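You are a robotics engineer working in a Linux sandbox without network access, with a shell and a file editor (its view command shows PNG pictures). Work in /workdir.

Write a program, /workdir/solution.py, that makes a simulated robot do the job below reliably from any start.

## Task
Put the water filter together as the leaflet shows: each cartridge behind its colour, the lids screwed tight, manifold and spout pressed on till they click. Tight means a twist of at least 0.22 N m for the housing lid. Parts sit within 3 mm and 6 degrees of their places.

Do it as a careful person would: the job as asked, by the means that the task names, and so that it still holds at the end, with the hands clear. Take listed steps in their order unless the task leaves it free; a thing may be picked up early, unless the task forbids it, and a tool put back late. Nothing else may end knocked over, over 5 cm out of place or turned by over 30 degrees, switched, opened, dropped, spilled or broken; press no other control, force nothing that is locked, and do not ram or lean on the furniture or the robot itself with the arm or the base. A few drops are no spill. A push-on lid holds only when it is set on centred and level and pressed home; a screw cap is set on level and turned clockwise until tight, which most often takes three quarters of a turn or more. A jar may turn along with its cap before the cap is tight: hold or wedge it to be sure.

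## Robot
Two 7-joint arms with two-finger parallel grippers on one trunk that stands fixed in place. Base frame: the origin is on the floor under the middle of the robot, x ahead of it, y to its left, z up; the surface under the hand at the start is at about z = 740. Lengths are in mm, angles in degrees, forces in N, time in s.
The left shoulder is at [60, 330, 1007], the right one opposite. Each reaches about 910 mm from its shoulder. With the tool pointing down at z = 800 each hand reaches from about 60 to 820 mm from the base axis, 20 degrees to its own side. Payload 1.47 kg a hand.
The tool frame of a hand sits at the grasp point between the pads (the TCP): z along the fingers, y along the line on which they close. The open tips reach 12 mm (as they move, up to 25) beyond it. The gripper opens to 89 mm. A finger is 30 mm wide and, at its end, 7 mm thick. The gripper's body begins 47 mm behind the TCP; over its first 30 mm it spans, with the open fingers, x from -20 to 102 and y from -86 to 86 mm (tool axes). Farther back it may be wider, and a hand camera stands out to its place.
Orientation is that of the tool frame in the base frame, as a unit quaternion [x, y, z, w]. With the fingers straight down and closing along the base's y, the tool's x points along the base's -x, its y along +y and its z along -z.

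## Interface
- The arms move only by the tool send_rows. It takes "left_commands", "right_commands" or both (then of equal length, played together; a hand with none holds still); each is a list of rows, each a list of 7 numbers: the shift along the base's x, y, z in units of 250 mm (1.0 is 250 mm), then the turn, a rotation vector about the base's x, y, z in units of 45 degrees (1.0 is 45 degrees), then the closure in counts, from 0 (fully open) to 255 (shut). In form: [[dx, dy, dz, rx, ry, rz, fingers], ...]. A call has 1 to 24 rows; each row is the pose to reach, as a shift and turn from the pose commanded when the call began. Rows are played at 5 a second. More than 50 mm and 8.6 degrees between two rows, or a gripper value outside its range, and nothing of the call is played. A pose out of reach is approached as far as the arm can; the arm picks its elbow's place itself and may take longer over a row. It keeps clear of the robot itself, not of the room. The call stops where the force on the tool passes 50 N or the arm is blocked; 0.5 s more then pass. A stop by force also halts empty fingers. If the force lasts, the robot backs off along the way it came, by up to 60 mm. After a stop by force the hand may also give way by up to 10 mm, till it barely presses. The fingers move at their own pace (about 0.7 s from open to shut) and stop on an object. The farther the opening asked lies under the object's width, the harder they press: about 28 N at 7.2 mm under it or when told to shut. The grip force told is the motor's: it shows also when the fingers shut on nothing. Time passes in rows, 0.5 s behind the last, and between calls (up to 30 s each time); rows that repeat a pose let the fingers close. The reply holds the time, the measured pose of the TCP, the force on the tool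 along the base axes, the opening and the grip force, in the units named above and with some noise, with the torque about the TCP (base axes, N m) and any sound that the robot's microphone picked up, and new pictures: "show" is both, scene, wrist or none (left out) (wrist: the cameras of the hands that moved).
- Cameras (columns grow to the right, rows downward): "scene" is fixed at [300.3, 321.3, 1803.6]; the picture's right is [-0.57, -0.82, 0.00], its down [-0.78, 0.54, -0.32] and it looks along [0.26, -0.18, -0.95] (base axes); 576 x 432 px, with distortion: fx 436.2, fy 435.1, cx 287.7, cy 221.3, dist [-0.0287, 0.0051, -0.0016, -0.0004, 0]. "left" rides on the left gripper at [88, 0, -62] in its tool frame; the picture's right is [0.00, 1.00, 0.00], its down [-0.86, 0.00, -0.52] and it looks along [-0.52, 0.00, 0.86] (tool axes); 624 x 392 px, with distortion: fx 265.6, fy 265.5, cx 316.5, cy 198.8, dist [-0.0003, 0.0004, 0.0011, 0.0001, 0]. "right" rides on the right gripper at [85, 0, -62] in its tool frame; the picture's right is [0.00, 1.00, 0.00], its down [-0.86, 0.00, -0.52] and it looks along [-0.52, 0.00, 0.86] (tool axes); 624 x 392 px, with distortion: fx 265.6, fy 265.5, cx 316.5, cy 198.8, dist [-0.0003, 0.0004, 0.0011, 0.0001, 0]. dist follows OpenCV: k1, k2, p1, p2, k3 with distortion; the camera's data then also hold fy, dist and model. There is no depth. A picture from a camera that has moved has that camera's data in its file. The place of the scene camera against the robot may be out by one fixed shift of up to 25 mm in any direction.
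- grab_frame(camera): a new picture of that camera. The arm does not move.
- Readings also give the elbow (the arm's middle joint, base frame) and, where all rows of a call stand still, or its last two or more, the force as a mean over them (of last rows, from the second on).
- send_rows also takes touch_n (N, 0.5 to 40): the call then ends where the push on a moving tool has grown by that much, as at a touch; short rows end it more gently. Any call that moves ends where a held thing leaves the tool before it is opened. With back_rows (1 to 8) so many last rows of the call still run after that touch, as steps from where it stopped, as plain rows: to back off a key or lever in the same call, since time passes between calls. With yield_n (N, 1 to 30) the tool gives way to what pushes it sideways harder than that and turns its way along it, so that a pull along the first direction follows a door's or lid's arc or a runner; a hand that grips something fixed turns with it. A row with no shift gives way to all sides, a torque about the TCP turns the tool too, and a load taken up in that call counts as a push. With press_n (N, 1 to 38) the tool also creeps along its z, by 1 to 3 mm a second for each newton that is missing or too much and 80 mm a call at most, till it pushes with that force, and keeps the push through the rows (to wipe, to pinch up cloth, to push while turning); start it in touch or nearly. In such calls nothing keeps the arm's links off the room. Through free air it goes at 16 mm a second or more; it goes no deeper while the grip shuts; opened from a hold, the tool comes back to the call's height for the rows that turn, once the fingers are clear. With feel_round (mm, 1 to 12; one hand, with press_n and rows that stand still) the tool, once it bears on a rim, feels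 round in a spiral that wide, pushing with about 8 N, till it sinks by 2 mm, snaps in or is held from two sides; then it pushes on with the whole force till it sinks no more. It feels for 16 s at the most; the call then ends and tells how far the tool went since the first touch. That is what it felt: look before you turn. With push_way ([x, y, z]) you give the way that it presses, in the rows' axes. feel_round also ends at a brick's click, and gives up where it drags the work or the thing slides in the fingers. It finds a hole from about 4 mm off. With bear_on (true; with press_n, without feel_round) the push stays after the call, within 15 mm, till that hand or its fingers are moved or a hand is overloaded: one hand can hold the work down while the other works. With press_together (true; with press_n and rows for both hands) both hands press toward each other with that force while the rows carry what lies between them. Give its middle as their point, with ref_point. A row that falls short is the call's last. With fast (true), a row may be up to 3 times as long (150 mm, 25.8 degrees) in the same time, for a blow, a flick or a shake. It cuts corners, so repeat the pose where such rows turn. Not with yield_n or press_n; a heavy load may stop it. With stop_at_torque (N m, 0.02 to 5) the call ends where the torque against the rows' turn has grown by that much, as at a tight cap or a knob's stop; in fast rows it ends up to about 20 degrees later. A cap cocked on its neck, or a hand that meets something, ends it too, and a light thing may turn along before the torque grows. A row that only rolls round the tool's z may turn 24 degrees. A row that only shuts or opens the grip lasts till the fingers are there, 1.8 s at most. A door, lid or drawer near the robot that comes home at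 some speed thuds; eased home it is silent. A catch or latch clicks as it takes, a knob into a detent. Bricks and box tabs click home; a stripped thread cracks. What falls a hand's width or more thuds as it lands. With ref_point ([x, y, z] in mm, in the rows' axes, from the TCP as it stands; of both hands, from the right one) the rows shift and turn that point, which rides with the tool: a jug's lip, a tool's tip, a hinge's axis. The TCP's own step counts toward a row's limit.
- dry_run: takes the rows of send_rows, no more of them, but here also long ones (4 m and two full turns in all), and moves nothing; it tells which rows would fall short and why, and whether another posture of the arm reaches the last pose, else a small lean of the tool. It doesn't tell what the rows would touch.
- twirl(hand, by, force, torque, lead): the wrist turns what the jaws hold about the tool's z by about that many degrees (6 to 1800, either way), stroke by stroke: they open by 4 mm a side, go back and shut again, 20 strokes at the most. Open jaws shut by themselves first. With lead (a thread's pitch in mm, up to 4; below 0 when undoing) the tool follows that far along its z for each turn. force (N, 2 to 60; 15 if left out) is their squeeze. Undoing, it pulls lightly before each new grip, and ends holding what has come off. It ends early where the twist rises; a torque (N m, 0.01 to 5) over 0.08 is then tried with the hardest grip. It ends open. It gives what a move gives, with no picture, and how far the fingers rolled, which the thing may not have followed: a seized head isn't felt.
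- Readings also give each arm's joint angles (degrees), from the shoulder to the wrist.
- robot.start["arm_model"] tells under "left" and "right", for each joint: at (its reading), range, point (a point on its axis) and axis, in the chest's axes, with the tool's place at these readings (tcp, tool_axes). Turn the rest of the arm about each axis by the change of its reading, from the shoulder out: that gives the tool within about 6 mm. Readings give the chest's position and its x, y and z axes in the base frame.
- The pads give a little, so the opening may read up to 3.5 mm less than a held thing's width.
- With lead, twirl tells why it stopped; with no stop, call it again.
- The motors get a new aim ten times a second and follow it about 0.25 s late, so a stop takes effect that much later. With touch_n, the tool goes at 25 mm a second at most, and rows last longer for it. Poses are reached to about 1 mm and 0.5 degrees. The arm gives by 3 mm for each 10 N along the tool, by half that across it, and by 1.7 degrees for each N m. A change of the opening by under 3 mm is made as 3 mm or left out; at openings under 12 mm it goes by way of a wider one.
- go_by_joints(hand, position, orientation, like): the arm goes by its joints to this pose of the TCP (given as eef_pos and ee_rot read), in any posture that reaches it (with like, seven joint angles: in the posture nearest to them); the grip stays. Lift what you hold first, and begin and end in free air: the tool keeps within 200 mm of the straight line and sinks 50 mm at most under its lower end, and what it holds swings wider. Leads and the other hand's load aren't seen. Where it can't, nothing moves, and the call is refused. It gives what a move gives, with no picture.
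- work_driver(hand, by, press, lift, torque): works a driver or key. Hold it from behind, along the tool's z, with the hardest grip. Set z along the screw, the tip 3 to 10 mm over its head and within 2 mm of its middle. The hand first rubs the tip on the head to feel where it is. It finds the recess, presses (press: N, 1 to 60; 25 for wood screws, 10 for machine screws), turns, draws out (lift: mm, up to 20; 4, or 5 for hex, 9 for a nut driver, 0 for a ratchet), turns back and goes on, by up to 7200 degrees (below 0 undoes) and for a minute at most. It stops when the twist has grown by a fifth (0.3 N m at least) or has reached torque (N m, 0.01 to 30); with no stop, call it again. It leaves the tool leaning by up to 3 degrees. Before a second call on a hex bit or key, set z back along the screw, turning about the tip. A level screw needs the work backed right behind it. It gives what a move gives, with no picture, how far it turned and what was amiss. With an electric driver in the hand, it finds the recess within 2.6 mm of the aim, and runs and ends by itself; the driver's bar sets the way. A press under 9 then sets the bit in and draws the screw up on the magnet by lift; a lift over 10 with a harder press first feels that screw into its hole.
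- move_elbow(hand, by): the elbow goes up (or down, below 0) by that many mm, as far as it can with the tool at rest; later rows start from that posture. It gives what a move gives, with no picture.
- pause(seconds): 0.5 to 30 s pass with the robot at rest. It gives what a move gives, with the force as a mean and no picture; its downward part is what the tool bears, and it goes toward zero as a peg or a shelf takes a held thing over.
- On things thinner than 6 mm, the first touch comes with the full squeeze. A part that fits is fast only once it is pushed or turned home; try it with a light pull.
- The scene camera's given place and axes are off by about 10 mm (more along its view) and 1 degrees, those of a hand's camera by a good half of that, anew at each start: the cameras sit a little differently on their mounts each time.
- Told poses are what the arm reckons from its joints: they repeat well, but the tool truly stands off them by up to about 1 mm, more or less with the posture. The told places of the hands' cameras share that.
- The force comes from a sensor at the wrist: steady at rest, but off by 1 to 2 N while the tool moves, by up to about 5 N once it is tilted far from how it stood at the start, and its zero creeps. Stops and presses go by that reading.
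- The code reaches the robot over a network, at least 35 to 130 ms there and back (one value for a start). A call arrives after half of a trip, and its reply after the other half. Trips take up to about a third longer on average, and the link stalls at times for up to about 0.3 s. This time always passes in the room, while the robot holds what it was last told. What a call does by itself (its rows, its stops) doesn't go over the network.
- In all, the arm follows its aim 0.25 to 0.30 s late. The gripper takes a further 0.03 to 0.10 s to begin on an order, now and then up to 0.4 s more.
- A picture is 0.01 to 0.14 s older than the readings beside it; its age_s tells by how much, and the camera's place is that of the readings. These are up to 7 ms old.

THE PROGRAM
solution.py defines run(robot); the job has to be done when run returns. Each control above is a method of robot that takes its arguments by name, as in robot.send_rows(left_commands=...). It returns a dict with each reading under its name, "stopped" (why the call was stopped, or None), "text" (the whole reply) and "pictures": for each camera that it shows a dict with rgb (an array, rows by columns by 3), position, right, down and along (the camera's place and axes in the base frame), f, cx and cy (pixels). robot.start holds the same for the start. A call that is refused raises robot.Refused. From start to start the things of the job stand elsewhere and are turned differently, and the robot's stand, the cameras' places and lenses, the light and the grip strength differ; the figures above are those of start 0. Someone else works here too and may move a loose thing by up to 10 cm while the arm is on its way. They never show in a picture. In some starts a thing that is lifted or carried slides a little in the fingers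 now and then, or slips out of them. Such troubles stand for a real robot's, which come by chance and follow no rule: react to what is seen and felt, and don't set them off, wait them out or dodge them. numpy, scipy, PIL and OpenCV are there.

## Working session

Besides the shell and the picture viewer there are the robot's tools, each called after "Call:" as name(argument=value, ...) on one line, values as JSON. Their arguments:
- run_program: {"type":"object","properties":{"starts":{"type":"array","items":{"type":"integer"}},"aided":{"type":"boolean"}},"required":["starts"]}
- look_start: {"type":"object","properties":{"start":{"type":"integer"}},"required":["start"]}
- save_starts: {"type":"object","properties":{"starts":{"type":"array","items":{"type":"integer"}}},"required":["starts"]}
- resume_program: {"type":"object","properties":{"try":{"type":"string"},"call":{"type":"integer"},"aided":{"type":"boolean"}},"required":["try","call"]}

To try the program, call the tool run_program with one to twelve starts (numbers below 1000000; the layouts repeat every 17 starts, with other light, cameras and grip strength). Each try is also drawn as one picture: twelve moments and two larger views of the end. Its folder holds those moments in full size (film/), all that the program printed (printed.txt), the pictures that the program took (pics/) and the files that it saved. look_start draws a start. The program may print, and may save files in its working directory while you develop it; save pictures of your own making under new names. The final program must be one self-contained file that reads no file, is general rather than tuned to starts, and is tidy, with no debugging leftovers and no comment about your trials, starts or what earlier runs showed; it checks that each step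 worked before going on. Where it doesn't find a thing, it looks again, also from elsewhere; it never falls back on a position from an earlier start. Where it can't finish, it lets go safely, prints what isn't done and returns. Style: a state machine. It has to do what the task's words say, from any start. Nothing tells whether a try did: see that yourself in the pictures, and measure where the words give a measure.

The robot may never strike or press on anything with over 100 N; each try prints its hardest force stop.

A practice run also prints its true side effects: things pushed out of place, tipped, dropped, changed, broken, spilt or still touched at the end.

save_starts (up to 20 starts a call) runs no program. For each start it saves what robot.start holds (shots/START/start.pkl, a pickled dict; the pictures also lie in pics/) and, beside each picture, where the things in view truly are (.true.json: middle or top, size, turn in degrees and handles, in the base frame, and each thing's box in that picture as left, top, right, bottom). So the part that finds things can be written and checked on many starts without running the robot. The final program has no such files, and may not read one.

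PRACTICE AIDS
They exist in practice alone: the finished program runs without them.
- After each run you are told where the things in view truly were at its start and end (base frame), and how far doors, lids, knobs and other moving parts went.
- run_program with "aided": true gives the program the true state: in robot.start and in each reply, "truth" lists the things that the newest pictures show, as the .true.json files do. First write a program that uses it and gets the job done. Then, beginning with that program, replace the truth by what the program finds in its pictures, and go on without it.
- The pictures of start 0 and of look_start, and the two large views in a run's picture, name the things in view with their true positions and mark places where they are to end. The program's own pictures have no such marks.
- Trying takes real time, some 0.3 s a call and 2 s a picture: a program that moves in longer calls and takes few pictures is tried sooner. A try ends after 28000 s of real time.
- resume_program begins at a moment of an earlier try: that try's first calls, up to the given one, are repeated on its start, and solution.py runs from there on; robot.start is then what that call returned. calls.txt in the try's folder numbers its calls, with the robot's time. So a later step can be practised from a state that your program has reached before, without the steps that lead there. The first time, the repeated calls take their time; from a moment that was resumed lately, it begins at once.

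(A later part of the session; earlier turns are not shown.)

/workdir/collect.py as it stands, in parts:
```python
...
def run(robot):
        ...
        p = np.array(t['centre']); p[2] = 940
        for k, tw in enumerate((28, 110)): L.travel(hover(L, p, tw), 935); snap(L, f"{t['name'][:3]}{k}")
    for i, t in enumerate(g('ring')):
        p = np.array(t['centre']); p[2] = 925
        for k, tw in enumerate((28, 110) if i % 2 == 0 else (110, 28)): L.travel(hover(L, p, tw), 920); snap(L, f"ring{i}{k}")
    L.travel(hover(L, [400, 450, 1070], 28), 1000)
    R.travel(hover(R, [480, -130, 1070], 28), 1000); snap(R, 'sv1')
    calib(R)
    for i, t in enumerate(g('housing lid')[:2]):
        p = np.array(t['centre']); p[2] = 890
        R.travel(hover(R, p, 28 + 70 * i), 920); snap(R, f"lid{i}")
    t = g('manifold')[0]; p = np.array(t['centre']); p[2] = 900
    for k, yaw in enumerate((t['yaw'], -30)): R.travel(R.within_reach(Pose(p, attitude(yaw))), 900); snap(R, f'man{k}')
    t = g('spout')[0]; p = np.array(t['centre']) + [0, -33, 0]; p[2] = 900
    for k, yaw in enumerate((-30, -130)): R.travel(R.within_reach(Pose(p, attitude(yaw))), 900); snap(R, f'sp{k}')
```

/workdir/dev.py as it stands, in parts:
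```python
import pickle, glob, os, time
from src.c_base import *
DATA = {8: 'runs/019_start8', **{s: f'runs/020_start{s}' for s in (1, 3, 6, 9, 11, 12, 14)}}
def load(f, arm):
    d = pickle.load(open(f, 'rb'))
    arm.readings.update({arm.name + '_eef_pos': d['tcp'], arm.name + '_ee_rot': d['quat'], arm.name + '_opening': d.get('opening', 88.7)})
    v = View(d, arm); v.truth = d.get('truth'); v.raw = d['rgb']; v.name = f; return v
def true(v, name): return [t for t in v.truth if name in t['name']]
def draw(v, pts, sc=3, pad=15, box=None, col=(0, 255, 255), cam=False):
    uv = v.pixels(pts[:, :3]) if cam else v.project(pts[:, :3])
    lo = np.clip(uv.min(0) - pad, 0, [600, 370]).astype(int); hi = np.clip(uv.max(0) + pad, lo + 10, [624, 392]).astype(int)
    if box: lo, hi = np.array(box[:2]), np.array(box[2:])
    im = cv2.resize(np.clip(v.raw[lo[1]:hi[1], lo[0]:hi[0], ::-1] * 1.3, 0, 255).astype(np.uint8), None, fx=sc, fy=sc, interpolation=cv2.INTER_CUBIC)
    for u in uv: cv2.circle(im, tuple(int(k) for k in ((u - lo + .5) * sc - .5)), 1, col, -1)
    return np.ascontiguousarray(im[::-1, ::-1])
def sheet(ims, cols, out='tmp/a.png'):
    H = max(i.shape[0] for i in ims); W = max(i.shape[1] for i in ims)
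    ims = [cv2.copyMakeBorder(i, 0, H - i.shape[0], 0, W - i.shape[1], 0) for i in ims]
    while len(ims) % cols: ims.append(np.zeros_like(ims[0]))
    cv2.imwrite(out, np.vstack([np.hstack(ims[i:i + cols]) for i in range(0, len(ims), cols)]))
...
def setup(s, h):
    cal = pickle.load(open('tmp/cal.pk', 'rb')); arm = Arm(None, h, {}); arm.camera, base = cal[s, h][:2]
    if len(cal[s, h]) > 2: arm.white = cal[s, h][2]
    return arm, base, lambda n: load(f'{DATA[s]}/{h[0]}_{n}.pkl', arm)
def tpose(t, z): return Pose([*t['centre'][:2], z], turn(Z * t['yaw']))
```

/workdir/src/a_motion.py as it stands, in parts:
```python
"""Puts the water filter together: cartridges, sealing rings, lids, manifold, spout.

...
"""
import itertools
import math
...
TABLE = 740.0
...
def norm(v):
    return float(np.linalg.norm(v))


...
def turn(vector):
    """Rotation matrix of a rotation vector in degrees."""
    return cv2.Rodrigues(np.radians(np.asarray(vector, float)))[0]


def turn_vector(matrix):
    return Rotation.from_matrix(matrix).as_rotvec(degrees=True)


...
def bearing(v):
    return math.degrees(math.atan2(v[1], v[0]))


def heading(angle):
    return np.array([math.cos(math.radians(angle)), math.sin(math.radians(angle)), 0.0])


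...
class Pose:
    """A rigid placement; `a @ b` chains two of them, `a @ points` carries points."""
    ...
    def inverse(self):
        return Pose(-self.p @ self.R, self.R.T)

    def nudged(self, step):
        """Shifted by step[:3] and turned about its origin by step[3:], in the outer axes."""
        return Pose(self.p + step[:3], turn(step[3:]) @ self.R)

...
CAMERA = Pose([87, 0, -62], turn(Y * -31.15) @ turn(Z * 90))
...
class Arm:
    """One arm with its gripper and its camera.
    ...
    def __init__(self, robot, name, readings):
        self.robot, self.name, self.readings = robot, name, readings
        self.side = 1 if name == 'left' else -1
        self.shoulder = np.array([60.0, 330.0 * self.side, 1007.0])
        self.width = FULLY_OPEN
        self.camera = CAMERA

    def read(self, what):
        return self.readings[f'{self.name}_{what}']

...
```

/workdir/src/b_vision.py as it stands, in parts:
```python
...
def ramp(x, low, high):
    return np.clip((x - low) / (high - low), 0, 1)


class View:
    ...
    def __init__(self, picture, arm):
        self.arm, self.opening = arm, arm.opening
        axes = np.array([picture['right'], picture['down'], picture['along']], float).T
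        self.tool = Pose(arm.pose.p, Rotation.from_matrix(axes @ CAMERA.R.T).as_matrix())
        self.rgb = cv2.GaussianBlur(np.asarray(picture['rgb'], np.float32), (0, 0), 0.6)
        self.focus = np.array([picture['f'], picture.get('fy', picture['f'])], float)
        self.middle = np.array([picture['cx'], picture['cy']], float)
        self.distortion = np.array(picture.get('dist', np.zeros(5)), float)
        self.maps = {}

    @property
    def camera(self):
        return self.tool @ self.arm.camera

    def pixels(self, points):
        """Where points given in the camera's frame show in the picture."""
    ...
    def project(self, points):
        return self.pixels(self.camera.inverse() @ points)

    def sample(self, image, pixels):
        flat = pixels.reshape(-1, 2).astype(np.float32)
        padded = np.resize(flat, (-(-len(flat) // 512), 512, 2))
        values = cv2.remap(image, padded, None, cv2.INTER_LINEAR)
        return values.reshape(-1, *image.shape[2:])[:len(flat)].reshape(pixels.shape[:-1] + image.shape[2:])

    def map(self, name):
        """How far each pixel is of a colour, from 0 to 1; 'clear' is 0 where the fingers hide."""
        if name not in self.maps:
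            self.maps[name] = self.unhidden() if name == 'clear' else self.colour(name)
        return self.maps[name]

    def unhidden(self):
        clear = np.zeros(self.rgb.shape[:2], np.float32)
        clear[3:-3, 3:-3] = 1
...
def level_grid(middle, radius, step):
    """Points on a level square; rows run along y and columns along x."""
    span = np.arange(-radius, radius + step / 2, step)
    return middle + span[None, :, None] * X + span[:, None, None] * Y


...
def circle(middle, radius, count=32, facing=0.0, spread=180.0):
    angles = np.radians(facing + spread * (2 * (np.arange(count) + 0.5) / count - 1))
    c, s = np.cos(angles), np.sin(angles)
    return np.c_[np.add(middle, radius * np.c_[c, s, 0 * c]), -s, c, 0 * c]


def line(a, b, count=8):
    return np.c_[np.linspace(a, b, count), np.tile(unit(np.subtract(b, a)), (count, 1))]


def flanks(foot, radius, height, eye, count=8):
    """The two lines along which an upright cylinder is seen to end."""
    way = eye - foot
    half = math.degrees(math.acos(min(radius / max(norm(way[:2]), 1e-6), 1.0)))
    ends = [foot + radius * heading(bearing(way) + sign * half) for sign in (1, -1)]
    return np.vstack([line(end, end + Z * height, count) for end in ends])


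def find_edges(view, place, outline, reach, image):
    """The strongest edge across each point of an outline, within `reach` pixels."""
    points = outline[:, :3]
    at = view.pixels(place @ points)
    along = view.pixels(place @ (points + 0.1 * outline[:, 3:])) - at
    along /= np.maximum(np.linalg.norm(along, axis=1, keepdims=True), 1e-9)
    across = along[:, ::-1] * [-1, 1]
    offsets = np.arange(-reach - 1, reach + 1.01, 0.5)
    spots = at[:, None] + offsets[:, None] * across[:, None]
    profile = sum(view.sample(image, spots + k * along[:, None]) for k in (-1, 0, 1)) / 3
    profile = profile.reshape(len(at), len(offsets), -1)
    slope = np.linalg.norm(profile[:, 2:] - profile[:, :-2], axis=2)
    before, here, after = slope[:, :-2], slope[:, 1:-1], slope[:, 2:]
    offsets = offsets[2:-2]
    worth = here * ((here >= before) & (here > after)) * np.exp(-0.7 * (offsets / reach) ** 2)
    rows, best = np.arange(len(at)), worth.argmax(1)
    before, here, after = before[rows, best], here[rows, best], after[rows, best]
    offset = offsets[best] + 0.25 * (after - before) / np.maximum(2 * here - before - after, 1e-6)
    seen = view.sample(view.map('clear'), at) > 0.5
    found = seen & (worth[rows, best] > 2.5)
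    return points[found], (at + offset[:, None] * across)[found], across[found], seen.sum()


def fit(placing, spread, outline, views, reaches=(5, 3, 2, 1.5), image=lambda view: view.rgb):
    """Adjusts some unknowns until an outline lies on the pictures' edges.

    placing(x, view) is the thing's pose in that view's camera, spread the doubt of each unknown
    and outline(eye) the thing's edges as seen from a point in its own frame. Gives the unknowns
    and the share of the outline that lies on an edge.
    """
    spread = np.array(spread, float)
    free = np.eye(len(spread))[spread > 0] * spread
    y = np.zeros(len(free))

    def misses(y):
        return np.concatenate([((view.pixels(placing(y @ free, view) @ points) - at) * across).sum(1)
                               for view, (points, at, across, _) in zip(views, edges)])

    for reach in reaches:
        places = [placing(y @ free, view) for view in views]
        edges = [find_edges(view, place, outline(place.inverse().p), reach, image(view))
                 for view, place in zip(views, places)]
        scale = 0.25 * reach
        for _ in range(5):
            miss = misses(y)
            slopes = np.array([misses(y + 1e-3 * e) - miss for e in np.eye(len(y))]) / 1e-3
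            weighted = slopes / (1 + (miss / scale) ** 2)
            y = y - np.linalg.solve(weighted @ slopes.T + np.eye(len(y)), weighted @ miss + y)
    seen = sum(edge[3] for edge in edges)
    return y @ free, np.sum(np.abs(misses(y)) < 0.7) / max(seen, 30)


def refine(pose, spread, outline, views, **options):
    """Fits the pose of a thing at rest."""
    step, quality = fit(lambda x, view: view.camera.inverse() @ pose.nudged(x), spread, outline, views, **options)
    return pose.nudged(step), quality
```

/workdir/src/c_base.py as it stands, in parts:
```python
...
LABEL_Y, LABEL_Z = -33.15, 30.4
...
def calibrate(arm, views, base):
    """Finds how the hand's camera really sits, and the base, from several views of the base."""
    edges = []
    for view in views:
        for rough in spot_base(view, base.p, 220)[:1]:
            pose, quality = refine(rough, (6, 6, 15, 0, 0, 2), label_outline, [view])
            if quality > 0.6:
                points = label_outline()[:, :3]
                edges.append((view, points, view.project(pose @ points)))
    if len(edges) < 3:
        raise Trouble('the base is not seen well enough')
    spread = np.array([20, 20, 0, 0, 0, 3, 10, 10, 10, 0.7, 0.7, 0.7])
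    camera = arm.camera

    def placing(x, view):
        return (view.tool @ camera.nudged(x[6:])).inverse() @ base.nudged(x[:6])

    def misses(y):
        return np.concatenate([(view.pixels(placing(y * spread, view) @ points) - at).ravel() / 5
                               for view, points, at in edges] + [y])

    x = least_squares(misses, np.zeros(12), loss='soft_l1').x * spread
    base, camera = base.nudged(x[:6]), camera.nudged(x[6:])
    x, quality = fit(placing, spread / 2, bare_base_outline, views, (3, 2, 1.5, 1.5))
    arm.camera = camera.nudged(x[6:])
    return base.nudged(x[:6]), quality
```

View /workdir/tmp/a.png

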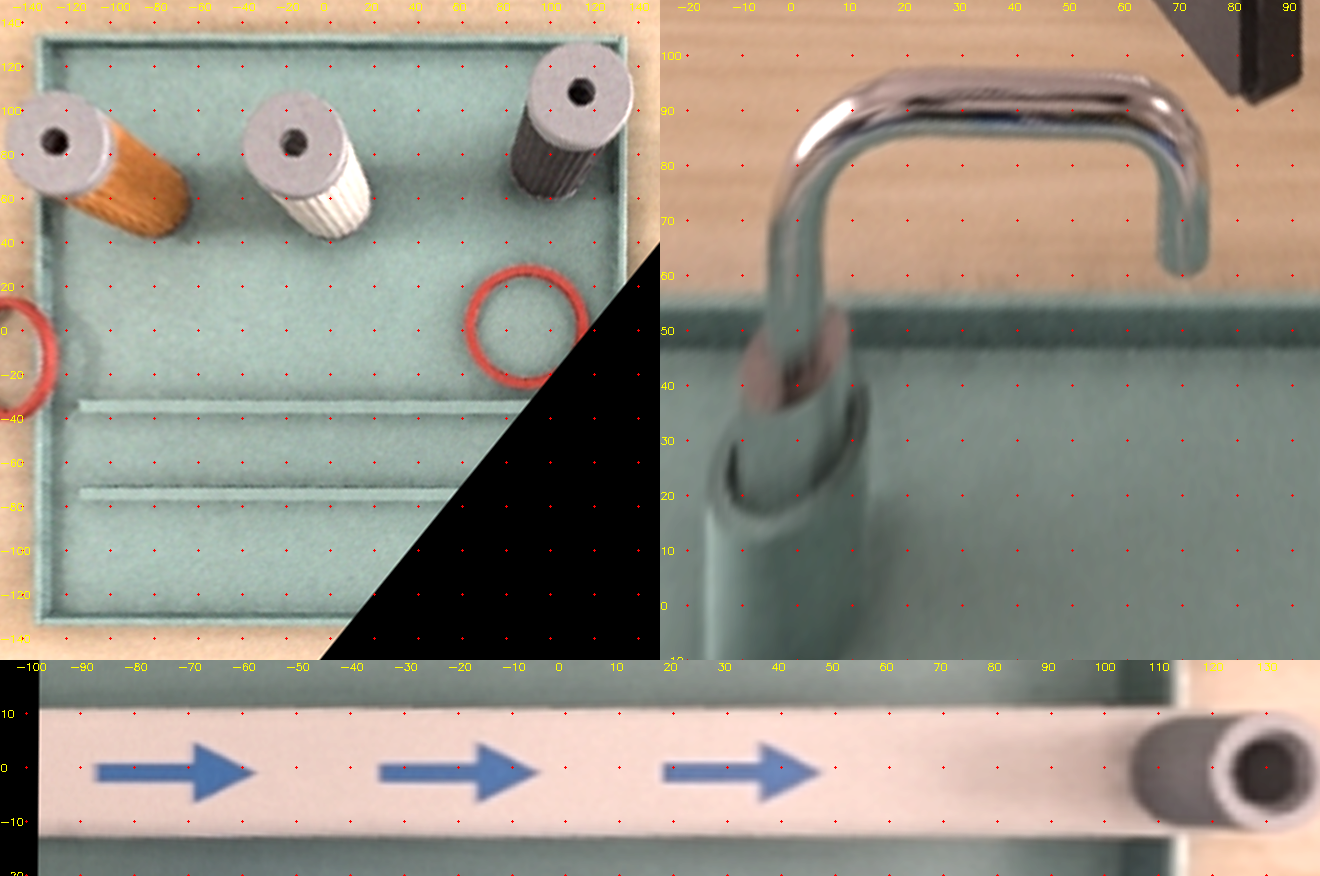

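```bash
cd /workdir && python - <<'EOF'
s=open('src/b_vision.py').read()
s=s.replace('''    def map(self, name):
        """How far each pixel is of a colour, from 0 to 1; 'clear' is 0 where the fingers hide."""
        if name not in self.maps:
            self.maps[name] = self.unhidden() if name == 'clear' else self.colour(name)
        return self.maps[name]

    def unhidden(self):
        clear''','''    @functools.cached_property
    def maps(self):
        """How far each pixel is of each colour, from 0 to 1."""
        rgb = cv2.GaussianBlur(self.rgb, (0, 0), 0.5) / self.arm.white + 0.02
        light = rgb[..., 1]
        r, b = np.log(rgb[..., 0] / light), np.log(rgb[..., 2] / light)
        tint = np.hypot(r + 0.02, b - 0.03)
        red = ramp(r + b, 0.2, 0.55) * ramp(rgb[..., 0], 0.1, 0.2)
        teal = ramp(-r - np.abs(b), 0.06, 0.14)
        grey = np.log(light)
        detail = np.abs(grey - cv2.GaussianBlur(grey, (0, 0), 2.5))
        return {'red': cv2.dilate(red, np.ones((3, 3))),
                'red core': cv2.GaussianBlur(red, (0, 0), 2.2) * 50,
                'orange': ramp(-b, 0.25, 0.4) * ramp(r, 0.15, 0.25),
                'blue': ramp(b, 0.12, 0.25) * ramp(-r, 0.15, 0.3),
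                'teal': teal, 'not teal': 1 - teal,
                'white': ramp(-tint, -0.14, -0.09) * ramp(light, 0.36, 0.5),
                'black': ramp(-tint, -0.25, -0.15) * ramp(-light, -0.6, -0.48),
                'hole': ramp(cv2.dilate(grey, np.ones((9, 9))) - grey, 0.25, 0.6),
                'busy': ramp(cv2.GaussianBlur(detail, (0, 0), 2), 0.025, 0.06),
                'calm': ramp(-cv2.GaussianBlur(detail, (0, 0), 2), -0.05, -0.025),
                'tint': np.dstack([r, b]) * 100,
                'rgb': self.rgb}

    @functools.cached_property
    def clear(self):
        """0 where the fingers hide the room, else 1."""
        clear''')
s=s.replace("        self.maps = {}\n","")
s=s.replace("view.map('clear')","view.clear")
s=s.replace('''def find_edges(view, place, outline, reach, image):
    """The strongest edge across each point of an outline, within `reach` pixels."""''','''def find_edges(view, place, outline, reach, signal):
    """The strongest edge (of a 'core': its crest) within `reach` pixels of each outline point."""''')
s=s.replace("view.sample(image, spots + k","view.sample(view.maps[signal], spots + k")
s=s.replace('''    slope = np.linalg.norm(profile[:, 2:] - profile[:, :-2], axis=2)
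''','''    if signal.endswith('core'):
        slope = profile[:, 1:-1, 0]
    else:
        slope = np.linalg.norm(profile[:, 2:] - profile[:, :-2], axis=2)
''')
s=s.replace("image=lambda view: view.rgb","signal='rgb'").replace("reach, image(view))","reach, signal)")
open('src/b_vision.py','w').write(s)
s=open('src/a_motion.py').read()
s=s.replace("import itertools","import functools\nimport itertools").replace("        self.camera = CAMERA\n","        self.camera = CAMERA\n        self.white = np.full(3, 160, np.float32)\n")
open('src/a_motion.py','w').write(s)
s=open('src/c_base.py').read()
s=s.replace('''    arm.camera = camera.nudged(x[6:])
    return base.nudged(x[:6]), quality''','''    base, arm.camera = base.nudged(x[:6]), camera.nudged(x[6:])
    plate = base @ [(x, y, LABEL_Z) for x in range(-55, 100, 5) for y in (-25, -52)]
    arm.white = np.median(np.vstack([view.sample(view.rgb, view.project(plate)) for view in views]), 0)
    for view in views:
        del view.maps
    return base, quality''')
open('src/c_base.py','w').write(s)
EOF
cat > src/d_parts.py <<'EOF'
from src.c_base import *  # dev


# ---------------------------------------------------------------------------------------------
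# The loose things
# ---------------------------------------------------------------------------------------------

TRAY_FLOOR, TRAY_RIM = TABLE + 6, TABLE + 16


def spots(*outlines):
    return np.vstack(outlines)[:, :3]


def lying(tip, height, axis=Y):
    """A way to rest: tipped about a level axis, with the origin at a height."""
    return Pose(Z * height, turn(axis * tip))


class Thing:
    """What a thing looks like.

    rests: the ways in which it may lie; probes: the colours that some points of it show, the
    first point being its anchor; spread: how far a fit may move it from where a search put it.
    """
    yaw_step = 30
    signal = 'rgb'
    spread = (4, 4, 4, 0, 0, 0)
    good_fit = 0.5

    def probes_at(self, rest):
        return self.probes

    def spread_at(self, pose):
        return self.spread


class Cartridge(Thing):
    radius, height = 18.5, 100.0
    rests = (lying(0, TABLE + 3),)

    def __init__(self, colour):
        self.name = f'{colour} cartridge'
        self.probes = (('hole', [(0, 0, 100)]), ('white', spots(circle([0, 0, 100], 12, 8))),
                       (colour, spots(*(circle([0, 0, z], 18, 3, 0, 45) for z in (25, 50, 75)))))

    def outline(self, eye):
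        return np.vstack([circle(Z * 100, 18.5, 36), circle(Z * 100, 5, 12), flanks(Z * 10, 18.2, 75, eye)])


class Ring(Thing):
    name = 'sealing ring'
    radius = 26.0
    rests = (lying(0, TABLE + 2.5), lying(0, TRAY_FLOOR + 2.5), lying(-10, TABLE + 13),
             lying(-22, TABLE + 13), lying(-22, TABLE + 18), lying(-32, TABLE + 15))
    probes = (('red', [(26, 0, 0)]), ('red', spots(circle([0, 0, 0], 26, 16))))
    yaw_step = 15
    signal = 'red core'
    spread = (4, 4, 4, 8, 8, 0)

    def outline(self, eye):
        return circle([0, 0, 0], self.radius, 48)


class Lid(Thing):
    name = 'lid'
    radius, height = 28.0, 53.0
    rests = (lying(0, TRAY_FLOOR),)
    probes = (('white', [(0, 0, 49)]), ('blue', spots(circle([0, 0, 38], 21, 10))),
              ('blue', spots(circle([0, 0, 8], 27, 5, 0, 50))))
    signal = 'tint'

    def outline(self, eye):
        facing = bearing(eye)
        return np.vstack([circle([0, 0, 0], 28, 16, facing, 70), circle(Z * 37, 28, 20, facing + 180, 85),
                          flanks(Z * 5, 28, 27, eye, 5)])


class Manifold(Thing):
    name = 'manifold'
    arrows = (-57.0, -4.5, 48.0)
    rests = (lying(0, TRAY_FLOOR),)
    probes = (('blue', [(-13.5, 0, 28)]), ('blue', [(-66, 0, 28), (39, 0, 28)]),
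              ('white', [(x, y, 28) for x in range(-100, 101, 25) for y in (-8, 8)]),
              ('hole', [(115, 0, 42)]))
    yaw_step = 2
    spread = (4, 4, 4, 0, 0, 2)

    def outline(self, eye):
        parts = [circle([115, 0, 42], 5.5, 12)]
        for side in (1, -1):
            z = 13 if side * eye[1] > 12 else 28
            parts.append(line([-110, 12 * side, z], [100, 12 * side, z], 14))
            for x in self.arrows:
                parts += [line([x - 28, 1.8 * side, 28], [x - 15, 1.8 * side, 28], 3),
                          line([x - 10, 4.7 * side, 28], [x - 4, 1.9 * side, 28], 3),
                          line([x - 12, 3 * side, 28], [x - 12, 4 * side, 28], 2),
                          line([x - 30.3, 0.2 * side, 28], [x - 30.3, 0.6 * side, 28], 2)]
        return np.vstack(parts)


def spout_line():
    """The middle line of the spout's tube, which bends toward its own x."""
    def bend(x, z, radius, facing):
        flat = circle([x, z, 0], radius, 5, facing, 45)
        return flat[:, [0, 2, 1, 3, 5, 4]]
    return np.vstack([line([0, 0, 54], [0, 0, 70], 5), bend(20, 72, 20, 135),
                      line([23, 0, 92], [53, 0, 92], 7), bend(56, 78, 14, 45),
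                      line([70, 0, 76], [70, 0, 69], 3)])


class Spout(Thing):
    name = 'spout'
    tube = spout_line()
    rests = (lying(0, TRAY_FLOOR),)
    spread = (2, 2, 1, 1, 1, 3)

    def outline(self, eye):
        aside = np.cross(self.tube[:, 3:], eye - self.tube[:, :3])
        aside = np.c_[5 * aside / np.linalg.norm(aside, axis=1, keepdims=True), 0 * aside]
        return np.vstack([self.tube + aside, self.tube - aside, flanks(Z * 33, 9, 10, eye, 4)])


class Tray(Thing):
    name = 'tray'
    half = 134.5
    rests = (lying(0, TABLE),)
    yaw_step = 3
    signal = 'tint'
    spread = (5, 5, 0, 0, 0, 2)

    def __init__(self):
        def square(half, z):
            edge = line([-half + 20, half, z], [half - 20, half, z], 7)[:, :3]
            return np.vstack([edge @ turn(Z * angle) for angle in range(0, 360, 90)])
        self.probes = (('teal', [(-55, -55, 6)]), ('teal', square(127, 10)), ('not teal', square(145, 10)))

    def outline(self, eye):
        parts = []
        for angle in range(0, 360, 90):
            out, along = heading(angle), heading(angle + 90)
            middle = out * self.half + Z * (0 if eye @ out > self.half else 16)
            parts.append(line(middle - 120 * along, middle + 120 * along, 16))
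        return np.vstack(parts)


def agreement(views, colour, points):
    """For each row of points, how far those of them that are in sight show a colour."""
    sight, shown = 0, 0
    for view in views:
        at = view.project(points)
        clear = view.sample(view.clear, at)
        sight, shown = sight + clear.sum(1), shown + (clear * view.sample(view.maps[colour], at)).sum(1)
    return shown / np.maximum(sight, 0.6 * points.shape[1])


def search(thing, views, middle, radius, rests=None, most=5):
    """Poses near a place at which the colours fit a thing, the likeliest first."""
    grid = level_grid(np.array([middle[0], middle[1], 0.0]), radius, 3.0).reshape(-1, 3)
    hits = []
    for rest in rests or thing.rests:
        (colour, anchor), *probes = thing.probes_at(rest)
        rest = rest + -(rest @ anchor[0]) * [1, 1, 0]
        first = agreement(views, colour, grid[:, None] + rest @ anchor)
        for yaw in range(0, 360, thing.yaw_step):
            pose = Pose(R=turn(Z * yaw)) @ rest
            places, score = grid[first > 0.45], first[first > 0.45] ** 0.3
            for colour, points in probes:
                if len(places):
                    score = score * agreement(views, colour, places[:, None] + pose @ points)
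                    places, score = places[score > 0.35], score[score > 0.35]
            hits += [(score[k], pose + places[k]) for k in np.argsort(-score)[:200]]
    best = []
    for score, pose in sorted(hits, key=lambda hit: -hit[0]):
        if len(best) < most and all(norm((pose.p - other.p)[:2]) > 15 for other in best):
            best.append(pose)
    return best


def locate(thing, views, middle, radius, **options):
    """Fitted poses of all such things near a place, with the quality of each, the best first."""
    fits = [refine(pose, thing.spread_at(pose), thing.outline, views, signal=thing.signal)
            for pose in search(thing, views, middle, radius, **options)]
    found = []
    for pose, quality in sorted(fits, key=lambda fitted: -fitted[1]):
        if quality > thing.good_fit and all(norm(pose.p - other.p) > 12 for other, _ in found):
            found.append((pose, quality))
    return found
EOF
cat > t.py <<'EOF'
from dev import *
out={}
for s,d in DATA.items():
    for h in ('left','right'):
        arm=Arm(None,h,{})
        views=[load(f'{d}/{h[0]}_cal{k}.pkl',arm) for k in range(5)]; b=true(views[0],'filter base')[0]
        base,q=calibrate(arm,views,tpose(b,740)); out[s,h]=(arm.camera,base,arm.white)
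pickle.dump(out,open('tmp/cal.pk','wb'))
EOF
sed -i 's/from src.c_base import/from src.d_parts import/' dev.py; python t.py; cat > t2.py <<'EOF'
from dev import *
np.set_printoptions(suppress=True,linewidth=200)
def rep(th,views,mid,rad,tn,dz):
    t0=time.time(); th.good_fit=0.2; F=locate(th,views,mid,rad); T=true(views[0],tn); o=[]
    for p,q in F:
        c=p@[0,0,dz]; t=min(T,key=lambda t:norm(c-t['centre'])); e=c-t['centre']
        o.append(f"{q:.2f}:"+(str(e.round().astype(int)).replace(' ',',').replace(',,',',') if norm(e)<25 else 'FALSE'))
    return ' '.join(o)+f' ({time.time()-t0:.1f}s)'
for s in DATA:
    arm,base,L=setup(s,'left'); print(s)
    for n in ('sv0','sv1','sv2'):
        v=[L(n)]; print('  ',n,' | '.join([rep(Cartridge(c),v,[580,380],400,k,50) for c,k in(('white','sediment'),('black','carbon'),('orange','mineral'))]+[rep(Ring(),v,[580,350],400,'ring',0),rep(Tray(),v,[580,400],200,'cartridge tray',8)]))
    arm,base,L=setup(s,'right')
    for n in ('sv0','sv1'):
        v=[L(n)]; print('  ',n,' | '.join([rep(Lid(),v,[560,-220],300,'housing lid',26.5),rep(Manifold(),v,[560,-220],300,'manifold',21),rep(Tray(),v,[560,-220],250,'lid tray',18)]))
EOF
python t2.py
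```

```text
8Traceback (most recent call last):
  File "/workdir/t2.py", line 12, in <module>
    v=[L(n)]; print('  ',n,' | '.join([rep(Cartridge(c),v,[580,380],400,k,50) for c,k in(('white','sediment'),('black','carbon'),('orange','mineral'))]+[rep(Ring(),v,[580,350],400,'ring',0),rep(Tray(),v,[580,400],200,'cartridge tray',8)]))
                                                                                                                                                                                              ~~~^^^^^^^^^^^^^^^^^^^^^^^^^^^^^^^^^^^^^^^^^^^
  File "/workdir/t2.py", line 6, in rep
    c=p@[0,0,dz]; t=min(T,key=lambda t:norm(c-t['centre'])); e=c-t['centre']
                    ~~~^^^^^^^^^^^^^^^^^^^^^^^^^^^^^^^^^^^^
ValueError: min() iterable argument is empty
```

```bash
cd /workdir && cat >> dev.py <<'EOF'
_T = {}
def true(v, name):
    d = os.path.dirname(v.name)
    if d not in _T: _T[d] = pickle.load(open(d + '/r_sp1.pkl', 'rb'))['truth'] if os.path.exists(d + '/r_sp1.pkl') else None
    return [t for t in _T[d] or v.truth if name in t['name']]
EOF
python t2.py
```

```text
8
   sv0 0.94:[,7,6,-3] 0.58:FALSE 0.53:FALSE 0.30:FALSE 0.23:FALSE (0.1s) | 0.38:FALSE 0.27:FALSE (0.0s) |  (0.0s) | 1.00:[,13,14,-12] 0.98:[,3,3,-1] 0.42:FALSE 0.33:FALSE 0.31:[-10,-11,,6] (0.2s) | 0.79:[3,0,0] 0.49:[20,1,0] 0.42:FALSE (2.0s)
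   sv1 0.78:[,5,1,-5] 0.50:FALSE 0.38:FALSE 0.31:FALSE 0.22:FALSE (0.1s) | 0.91:[,3,-1,-4] 0.52:[-19,-2,-4] 0.43:FALSE 0.36:FALSE 0.34:FALSE (0.1s) | 0.94:[-2,-3,2] 0.34:FALSE 0.31:[,15,-18,,4] 0.28:[-9,14,3] 0.28:FALSE (0.1s) | 1.00:[,12,,6,-13] 0.94:[,1,-1,-2] 0.62:[-4,-6,2] 0.44:[-11,-8,,7] 0.27:[-19,-7,,5] (0.2s) | 0.75:[,2,-2,0] (2.4s)
   sv2 0.86:[,1,0,-3] 0.47:FALSE 0.36:[-21,,2,-3] 0.36:FALSE 0.27:FALSE (0.1s) | 0.86:[,2,-2,-5] 0.48:FALSE 0.34:FALSE (0.0s) | 0.80:[-1,-1,0] 0.33:[-23,-2,,0] (0.0s) | 1.00:[,3,0,-6] 0.88:[,9,-2,-11] 0.77:[-4,1,2] 0.75:[-1,1,-1] 0.52:[-7,-3,7] (0.2s) | 0.75:[1,0,0] 0.60:[-14,,0,,0] 0.37:FALSE (2.6s)
   sv0 0.76:[,2,-3,-2] 0.70:[,2,0,-1] 0.67:[,0,-2,-1] (0.1s) |  (0.2s) | 0.67:[,2,-3,0] 0.46:FALSE (2.2s)
   sv1 0.89:[,2,-1,-2] 0.78:[-1,-4,1] 0.70:[,1,-2,-3] (0.1s) |  (0.2s) | 0.55:[-5,-1,0] 0.28:[,0,24,0] (1.9s)
1
   sv0 0.42:FALSE 0.41:FALSE 0.41:FALSE 0.39:FALSE 0.38:FALSE (0.1s) | 0.75:[,4,3,-4] 0.53:[-19,-8,,0] 0.47:[-15,15,-3] 0.47:FALSE (0.0s) | 0.69:[,3,5,-3] 0.34:[-19,,4,-3] (0.0s) | 1.00:[1,1,0] 0.79:[-3,-1,5] 0.67:FALSE 0.60:[-11,-15,16] 0.35:[15,6,13] (0.2s) | 0.68:[2,1,0] 0.42:[-12,,1,,0] 0.26:FALSE (2.4s)
   sv1 0.77:[,1,2,-3] 0.45:FALSE 0.41:FALSE 0.38:FALSE 0.30:FALSE (0.1s) | 0.66:[,2,1,-2] 0.47:[-15,-14,-2] 0.42:[-23,,4,-2] 0.34:FALSE 0.31:FALSE (0.1s) | 0.75:[,2,2,-4] 0.38:[-20,,6,-2] (0.0s) | 1.00:[,1,1,-1] 1.00:[,0,2,-1] 0.69:[-12,-5,16] (0.2s) | 0.73:[2,1,0] 0.48:[18,1,0] 0.47:[-20,,1,,0] (2.4s)
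   sv2 0.83:[,3,-1,-4] 0.55:[-15,12,-3] 0.42:FALSE 0.28:FALSE 0.27:FALSE (0.1s) | 0.55:FALSE (0.0s) | 0.88:[,3,0,-4] 0.31:[-21,,1,-2] (0.0s) | 1.00:[,1,0,-1] 0.60:[,5,2,-5] 0.54:[,17,-1,-18] 0.40:[-7,-1,15] 0.29:[-11,,2,-3] (0.1s) | 0.88:[1,1,0] 0.53:FALSE 0.44:FALSE (0.7s)
   sv0 0.87:[,1,0,-1] 0.83:[-1,-1,3] 0.70:[,1,-1,-2] 0.22:FALSE (0.1s) | 0.77:[-1,-1,1] (0.2s) | 0.58:[1,1,0] 0.38:FALSE 0.25:FALSE (1.9s)
   sv1 0.83:[-2,-1,1] 0.80:[-1,-1,2] 0.78:[-2,0,5] (0.1s) | 0.81:[-1,-1,0] 0.54:FALSE (0.2s) | 0.62:[-2,0,0] 0.59:FALSE (1.9s)
3
   sv0 0.78:[,0,5,-4] 0.48:FALSE 0.39:FALSE 0.31:FALSE 0.30:FALSE (0.1s) | 0.73:FALSE 0.62:[,0,3,-4] 0.44:FALSE 0.34:FALSE 0.31:[-22,,2,-3] (0.1s) | 0.62:[-2,4,-1] (0.0s) | 0.81:[-3,2,-1] 0.77:[-14,-10,10] 0.46:[-16,11,15] 0.44:FALSE 0.25:FALSE (0.1s) | 0.57:[-2,0,0] 0.34:FALSE (2.4s)
   sv1 0.66:[,1,1,-5] 0.42:FALSE 0.41:FALSE 0.38:FALSE 0.23:FALSE (0.1s) | 0.59:[,1,0,-4] 0.30:FALSE 0.30:[,-4,-22,-4] 0.21:FALSE (0.1s) | 0.67:[,0,2,-5] 0.45:[-17,-1,-1] (0.0s) | 1.00:[-1,2,-6] 1.00:[,3,11,-17] 0.83:[-6,-7,5] 0.77:[-4,0,-1] 0.40:FALSE (0.2s) | 0.75:[-2,-3,0] 0.42:FALSE 0.33:FALSE (2.0s)
   sv2 0.78:[,0,-2,-3] 0.45:FALSE 0.31:FALSE 0.28:FALSE 0.20:FALSE (0.1s) | 0.72:[,2,-3,-5] 0.41:FALSE 0.38:[22,3,-2] 0.30:FALSE 0.27:[-22,,2,-3] (0.0s) | 0.67:[,0,-1,-5] 0.39:[-21,,7,-3] 0.25:FALSE (0.0s) | 1.00:[-1,0,-8] 1.00:[-2,-1,-2] 0.79:[-7,-2,5] 0.62:FALSE 0.56:[,-9,-10,16] (0.2s) | 0.82:[-2,-2,0] 0.47:FALSE 0.44:FALSE (2.5s)
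   sv0 0.70:[-1,1,-1] 0.67:[-1,1,-1] 0.54:[,0,-1,-1] (0.1s) |  (0.2s) | 0.52:[0,2,0] 0.38:FALSE 0.31:FALSE (2.2s)
   sv1 0.72:[-1,-1,0] 0.67:[,0,-1,3] 0.46:[-1,-2,0] (0.1s) |  (0.1s) | 0.52:[-1,2,0] 0.49:FALSE (2.0s)
6
   sv0 0.59:FALSE 0.58:FALSE 0.51:FALSE 0.50:FALSE 0.45:FALSE (0.1s) | 0.78:[,3,5,-4] 0.42:FALSE 0.38:FALSE 0.33:[-11,18,-2] 0.27:[-22,,1,-3] (0.1s) |  (0.0s) | 1.00:[-1,1,0] 0.94:[,3,8,-8] 0.92:[-1,-1,3] 0.50:[,-7,-14,12] 0.33:[,-4,-12,14] (0.2s) | 0.65:[-1,1,0] 0.39:[,-1,-15,,0] (1.1s)
   sv1 0.78:[,3,4,-5] 0.48:FALSE 0.41:FALSE 0.41:FALSE 0.31:FALSE (0.1s) | 0.73:[,2,2,-4] 0.53:FALSE 0.45:FALSE 0.42:FALSE 0.38:FALSE (0.1s) |  (0.0s) | 1.00:[0,0,0] 1.00:[,2,2,-5] 0.71:[,0,-4,5] 0.71:[,3,14,-14] 0.40:[-6,-5,8] (0.2s) | 0.81:[-1,0,0] 0.42:[16,0,0] 0.38:FALSE (1.6s)
   sv2 0.81:[,1,0,-3] 0.40:FALSE 0.38:FALSE 0.38:FALSE 0.34:FALSE (0.1s) | 0.77:FALSE 0.73:[,1,-1,-4] 0.55:[-22,,5,-1] 0.41:[-13,-14,-4] (0.0s) | 0.86:[,1,1,-4] 0.44:[-21,,0,-3] (0.0s) | 1.00:[,0,0,-3] 1.00:[,0,,8,-15] 0.94:[,0,1,-1] 0.31:[,-1,-13,,4] (0.2s) | 0.85:[0,0,0] 0.49:FALSE (1.6s)
   sv0 0.96:[-1,2,-2] 0.76:[-1,2,0] 0.74:[-1,-1,1] (0.1s) | 0.74:[-2,1,2] (0.2s) | 0.69:[-2,0,0] 0.52:FALSE 0.23:[,8,11,0] (2.4s)
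   sv1 0.85:[-1,-1,2] 0.72:[-1,-1,1] 0.41:[-2,-2,3] (0.1s) | 0.77:[-1,0,1] (0.1s) | 0.77:FALSE 0.74:[-2,0,0] 0.52:[12,0,0] (2.1s)
9
   sv0 0.80:[,3,6,-4] 0.39:FALSE 0.33:FALSE 0.33:FALSE 0.22:FALSE (0.1s) | 0.77:[,4,4,-4] 0.36:FALSE 0.33:[,1,-23,,0] 0.30:FALSE 0.23:[-19,-3,-3] (0.1s) | 0.27:FALSE (0.0s) | 1.00:[,0,3,-3] 1.00:[,2,15,-15] 0.97:[,1,3,-1] 0.29:[,8,-12,,1] (0.1s) | 0.59:[-3,0,0] 0.29:FALSE (1.1s)
   sv1 0.33:FALSE 0.31:FALSE 0.30:FALSE 0.30:FALSE 0.28:FALSE (0.1s) | 0.77:[,3,1,-5] 0.36:FALSE 0.33:FALSE 0.30:FALSE (0.1s) | 0.80:[,2,3,-4] 0.31:[,4,-19,-4] 0.30:[-14,-12,-3] (0.1s) | 1.00:[,1,3,-6] 1.00:[,3,,7,-10] 0.90:[,0,,3,-12] 0.83:[,0,-2,1] 0.29:[,6,-8,1] (0.2s) | 0.59:[,0,-2,0] 0.31:FALSE 0.30:[,0,-17,,0] 0.23:[-1,21,0] (1.6s)
   sv2 0.73:[,1,1,-3] 0.33:FALSE 0.23:FALSE 0.21:FALSE (0.1s) | 0.61:[,0,0,-2] 0.38:[-22,,6,-3] 0.28:[-5,21,-3] (0.0s) | 0.89:[,2,3,-6] 0.33:[-20,-7,-4] (0.0s) | 0.96:[,0,3,-8] (0.1s) | 0.85:[0,0,0] 0.55:FALSE 0.28:[,-3,-15,,0] (1.2s)
   sv0 0.85:[,0,1,-1] 0.85:[-1,2,-1] 0.57:[-1,0,2] (0.1s) | 0.78:[-1,0,1] (0.1s) | 0.75:FALSE 0.58:[-2,-1,0] (2.1s)
   sv1 0.85:[-1,0,2] 0.61:[0,3,3] 0.52:[,0,-1,1] (0.1s) | 0.78:[-1,0,0] (0.1s) | 0.80:FALSE 0.76:[-4,0,0] 0.51:FALSE 0.44:[19,-2,0] (2.0s)
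11
   sv0 0.39:FALSE 0.36:FALSE 0.31:FALSE 0.30:FALSE 0.28:FALSE (0.1s) | 0.66:[,4,4,-4] 0.42:FALSE 0.41:[,2,-21,-1] 0.41:FALSE 0.28:FALSE (0.1s) |  (0.0s) | 1.00:[,2,10,-11] 0.88:[,1,1,-1] 0.85:[,0,-2,2] 0.62:[-15,-3,16] 0.56:[-11,-15,,2] (0.2s) | 0.77:[0,0,0] 0.42:FALSE 0.42:FALSE (2.6s)
   sv1 0.72:[,3,2,-5] 0.34:FALSE 0.33:FALSE 0.30:FALSE 0.28:FALSE (0.1s) | 0.72:[,3,1,-4] 0.39:FALSE 0.38:[-19,-7,-2] 0.31:FALSE 0.28:FALSE (0.1s) | 0.57:[,0,-2,1] (0.0s) | 1.00:[,2,,4,-12] 0.98:[-3,1,5] 0.73:[,11,,6,-12] 0.67:[,0,-4,1] 0.27:[-1,-7,1] (0.2s) | 0.78:[,0,-1,0] 0.41:[15,-1,0] 0.41:FALSE 0.30:[-22,-1,,0] (2.3s)
   sv2 0.75:[,3,0,-4] 0.70:FALSE 0.27:FALSE (0.1s) | 0.72:[,3,-2,-6] 0.30:[-12,16,-3] 0.25:[,3,-22,-2] 0.23:FALSE (0.1s) | 0.70:[,1,2,-1] (0.0s) | 1.00:[,9,,3,-13] 0.83:[-1,-1,4] 0.27:[,2,0,-2] 0.25:[-13,-6,,8] (0.1s) | 0.92:[1,1,0] 0.45:FALSE 0.41:FALSE (1.1s)
   sv0 0.76:[-1,1,0] 0.67:[,0,-1,-1] 0.67:[,0,1,-2] (0.1s) | 0.76:[-1,1,1] (0.2s) | 0.52:[1,1,0] 0.47:FALSE 0.33:[,1,25,0] 0.22:FALSE (2.6s)
   sv1 0.70:[,0,-1,1] 0.67:[0,0,3] 0.54:[-2,0,2] (0.1s) | 0.78:[0,0,1] (0.1s) | 0.62:FALSE 0.56:[-1,2,0] 0.36:FALSE (2.4s)
12
   sv0 0.81:[,8,5,-5] 0.48:FALSE 0.47:FALSE 0.42:FALSE 0.31:FALSE (0.1s) | 0.42:FALSE 0.38:FALSE 0.38:[-20,,0,-4] (0.0s) |  (0.0s) | 1.00:[,1,1,-1] 1.00:[,5,,8,-10] 0.88:[,1,-3,5] 0.29:[,3,-20,,2] (0.2s) | 0.71:[,2,-1,0] 0.58:FALSE 0.47:[23,-1,0] (3.0s)
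   sv1 0.81:[,4,0,-4] 0.39:FALSE 0.34:FALSE 0.31:FALSE 0.30:FALSE (0.1s) | 0.77:[,3,-1,-5] 0.42:FALSE 0.41:FALSE 0.35:FALSE 0.34:[-18,,9,-2] (0.1s) | 0.77:[-4,-5,2] 0.38:FALSE (0.0s) | 1.00:[-1,-1,-2] 1.00:[,2,2,-8] 0.88:[,0,-2,-1] 0.56:[-15,-6,16] 0.25:[-4,-5,3] (0.2s) | 0.69:[,0,-2,0] 0.45:[24,-3,0] 0.42:FALSE (2.7s)
   sv2 0.89:[,2,-2,-4] 0.50:FALSE 0.44:[-19,,4,-5] 0.28:FALSE 0.25:FALSE (0.1s) | 0.74:[,1,-4,-3] 0.44:[-18,13,-3] 0.32:[16,9,-3] 0.32:[,0,19,-3] (0.0s) | 0.77:[-2,-3,1] 0.36:FALSE (0.0s) | 1.00:[-1,-2,-1] 0.65:[-13,,1,17] (0.1s) | 0.79:[-2,0,0] 0.27:FALSE (1.4s)
   sv0 0.85:[2,1,1] 0.76:[3,2,2] 0.74:[-1,0,3] (0.1s) | 0.69:[0,1,2] (0.2s) | 0.58:[2,3,0] 0.36:FALSE 0.25:[,2,-17,,0] (1.9s)
   sv1 0.78:[0,0,0] 0.76:[-1,0,3] 0.72:[1,0,1] (0.1s) | 0.80:[-1,0,1] (0.1s) | 0.56:[0,2,0] 0.50:FALSE 0.27:FALSE (1.8s)
14
   sv0 0.84:[,3,4,-5] 0.48:FALSE 0.38:FALSE 0.34:FALSE 0.31:FALSE (0.1s) | 0.81:[,3,2,-5] 0.36:[,-6,-20,-3] 0.34:[-6,19,-3] 0.31:[-19,-2,-3] (0.1s) |  (0.0s) | 1.00:[,0,0,-1] 1.00:[,3,,8,-11] 1.00:[-1,1,-1] 0.94:[-2,-2,3] 0.90:[,0,10,-14] (0.2s) | 0.69:[0,0,0] 0.48:[24,0,0] 0.45:FALSE (2.3s)
   sv1 0.81:[,2,1,-3] 0.38:FALSE 0.38:FALSE 0.31:FALSE 0.29:FALSE (0.1s) | 0.81:[,5,0,-6] 0.48:[-20,,4,-2] 0.42:[-4,24,-3] 0.41:FALSE 0.25:[,-2,-18,-1] (0.1s) | 0.66:[-3,-1,2] 0.39:[,-4,-22,,1] 0.31:[-23,-8,,2] (0.0s) | 1.00:[,3,,2,-12] 0.90:[,0,,2,-11] 0.50:[,0,9,13] 0.29:[-6,-5,1] (0.2s) | 0.69:[0,0,0] 0.45:[16,0,0] 0.39:FALSE 0.30:FALSE (2.5s)
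   sv2 0.86:FALSE 0.50:FALSE 0.34:FALSE 0.28:FALSE 0.23:FALSE (0.1s) |  (0.0s) | 0.80:[-1,1,-1] (0.0s) |  (0.0s) | 0.90:[1,1,0] (0.6s)
   sv0 0.85:[,0,1,-1] 0.74:[-1,0,1] 0.72:[0,0,0] (0.1s) | 0.78:[0,1,0] (0.1s) | 0.67:[0,1,0] 0.45:FALSE (1.8s)
   sv1 0.83:[-1,0,1] 0.80:[-2,0,0] 0.78:[-1,-1,-1] (0.1s) | 0.83:[-1,0,-2] 0.48:FALSE (0.1s) | 0.83:FALSE 0.73:[-2,1,0] 0.41:[17,0,0] 0.31:[,0,24,0] (2.0s)
```

```bash
cd /workdir && cat >> dev.py <<'EOF'
def dims(model, g0, gs, pose, spread, views, signal):
    g0 = np.array(g0, float); gs = np.array(gs, float); g = g0.copy(); sp = np.array(spread, float)
    for reach in (4, 2, 1.5):
        obs = []
        for v in views:
            pl = v.camera.inverse() @ pose; eye = pl.inverse().p; o = model(g, eye)
            p, at, ac, _ = find_edges(v, pl, o, reach, signal); obs.append((eye, [np.flatnonzero((o[:, :3] == q).all(1))[0] for q in p], at, ac))
        r = lambda y: np.concatenate([((v.project(pose.nudged(y[:6] * sp) @ model(g0 + y[6:] * gs, e)[i, :3]) - at) * ac).sum(1) for v, (e, i, at, ac) in zip(views, obs)] + [y * .2])
        sol = least_squares(r, np.zeros(6 + len(g0)), loss='cauchy', f_scale=.4); pose = pose.nudged(sol.x[:6] * sp); g = g0 + sol.x[6:] * gs
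    return g, pose, np.mean(abs(sol.fun) < .7)
np.set_printoptions(suppress=True, linewidth=200)
EOF
cat > t2.py <<'EOF'
from dev import *
R={k:[] for k in('sed','car','min','lid','ring','man')}; ims=[]
def cart(g,eye): return np.vstack([circle(Z*g[0],g[1],36),circle(Z*g[2],g[3],12),flanks(Z*10,g[4],75,eye)])
def lid(g,eye):
    f=bearing(eye); return np.vstack([circle([0,0,g[0]],g[1],16,f,70),circle(Z*g[2],g[1],20,f+180,85),flanks(Z*5,g[1],27,eye,5)])
def man(g,eye):
    parts=[circle([115,0,g[0]],g[1],12)]
    for side in (1,-1):
        parts.append(line([-110,g[2]*side,28],[100,g[2]*side,28],14))
        for x in (g[3]-g[4],g[3],g[3]+g[4]):
            parts+=[line([x-28,g[5]*side,28],[x-15,g[5]*side,28],3),line([x-10,4.7*side,28],[x-4,1.9*side,28],3),line([x-g[6],3*side,28],[x-g[6],4*side,28],2),line([x-g[7],.2*side,28],[x-g[7],.6*side,28],2)]
    return np.vstack(parts)
for s in DATA:
    arm,base,L=setup(s,'left')
    for n in('sed','car','min'):
        vs=[L(n+'0'),L(n+'1')]; t=[t for t in true(vs[0],' cartridge') if t['name'][:3]==n][0]; P=tpose(t,t['foot_top_z'][0])
        g,p,q=dims(cart,[100,18.5,100,5,18.2],[2,1,2,1,1],P,(3,3,0,0,0,0),vs,'rgb'); R[n].append([*g,*(p.p-P.p)[:2],q])
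        if s==3: ims.append(draw(vs[0],shown(p,lambda e:cart(g,e),vs[0]),3))
    for i,t in enumerate(true(vs[0],'ring')):
        vs=[L(f'ring{i}0'),L(f'ring{i}1')]
        t=min(true(vs[0],'ring'),key=lambda t:norm((t['centre']-vs[0].tool.p)[:2]))
        F=locate(Ring(),vs,t['centre'],30)
        if F:
            g,p,q=dims(lambda g,e:circle([0,0,0],g[0],48),[26],[1],F[0][0],(3,3,3,5,5,0),vs,'red core'); R['ring'].append([*g,*(p.p-t['centre']),p.tilt-t['tilt'],q])
        else: print('ring missed',s,i)
    arm,base,L=setup(s,'right'); vs=[L('lid0'),L('lid1'),L('man0')]
    for t in true(vs[0],'housing lid'):
        P=tpose(t,746); g,p,q=dims(lid,[0,28,37],[1,1,2],P,(3,3,0,0,0,0),vs,'tint'); R['lid'].append([*g,*(p.p-P.p)[:2],q])
    if s in(3,6,12): ims.append(draw(vs[1],shown(p,lambda e:lid(g,e),vs[1]),3))
    vs=[L('man0'),L('man1')]; P=tpose(true(vs[0],'manifold')[0],746)
    g,p,q=dims(man,[42,5.5,12,-4.5,52.5,1.8,12,30.3],[1,1,1,2,1,1,1,1],P,(3,3,2,0,0,1),vs,'rgb'); R['man'].append([*g,*(p.p-P.p),q])
    vs=[L('sp0'),L('sp1'),L('man1')]; T=tpose(true(vs[0],'lid tray')[0],746)@Pose([29,90,0],turn(Z*180)); p,q=refine(T,Spout.spread,Spout().outline,vs)
    print(s,'spout',(p.p-T.p).round(1),turn_vector(p.R@T.R.T).round(1),round(q,2))
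    if s in(3,6,12): ims.append(draw(vs[0],shown(p,Spout().outline,vs[0]),3))
for k,v in R.items(): print(k,np.median(v,0).round(2),np.std(v,0).round(2))
sheet(ims,3)
EOF
python t2.py
```

```text
8 spout [0.5 0.5 0.1] [-0.2 -0.6 -0.4] 0.61
1 spout [-1.  -0.2 -0. ] [-0.5  0.7 -0.4] 0.58
3 spout [-0.4  0.4  0.3] [-0.5 -0.1  0.4] 0.53
6 spout [-1.  -0.4  0.6] [-0.6  0.1  0.1] 0.68
9 spout [-0.4  0.6  0.2] [ 0.3 -0.1 -0.3] 0.52
11 spout [ 0.3  0.1 -0.1] [-0.7  0.   0. ] 0.67
12 spout [0.1 0.2 0.4] [-0.3  0.   0.2] 0.63
14 spout [0.5 0.  0.3] [-0.7 -0.1  0.1] 0.75
sed [ 98.84  18.7  101.14   4.64  17.88   0.01  -0.05   0.87] [0.92 0.63 0.97 0.08 0.11 0.43 0.69 0.05]
car [ 97.3   19.36 100.96   4.61  17.87  -0.03  -0.07   0.83] [1.35 0.77 0.78 0.1  0.08 0.44 0.69 0.05]
min [ 99.51  18.06 100.89   4.66  17.89  -0.2   -0.17   0.9 ] [1.24 0.51 0.94 0.07 0.08 0.21 0.87 0.05]
lid [ 1.   28.11 37.11 -0.12 -0.21  0.78] [1.84 0.56 1.45 0.62 0.58 0.08]
ring [25.86 -0.07  0.02  0.49  0.49  1.  ] [0.11 0.46 0.88 1.36 0.89 0.04]
man [41.    6.54 11.82 -5.88 52.55  1.72 11.91 29.97  0.04 -0.71  0.73  0.87] [0.52 0.52 0.09 0.67 0.2  0.05 0.09 0.16 0.47 0.69 0.52 0.02]
```

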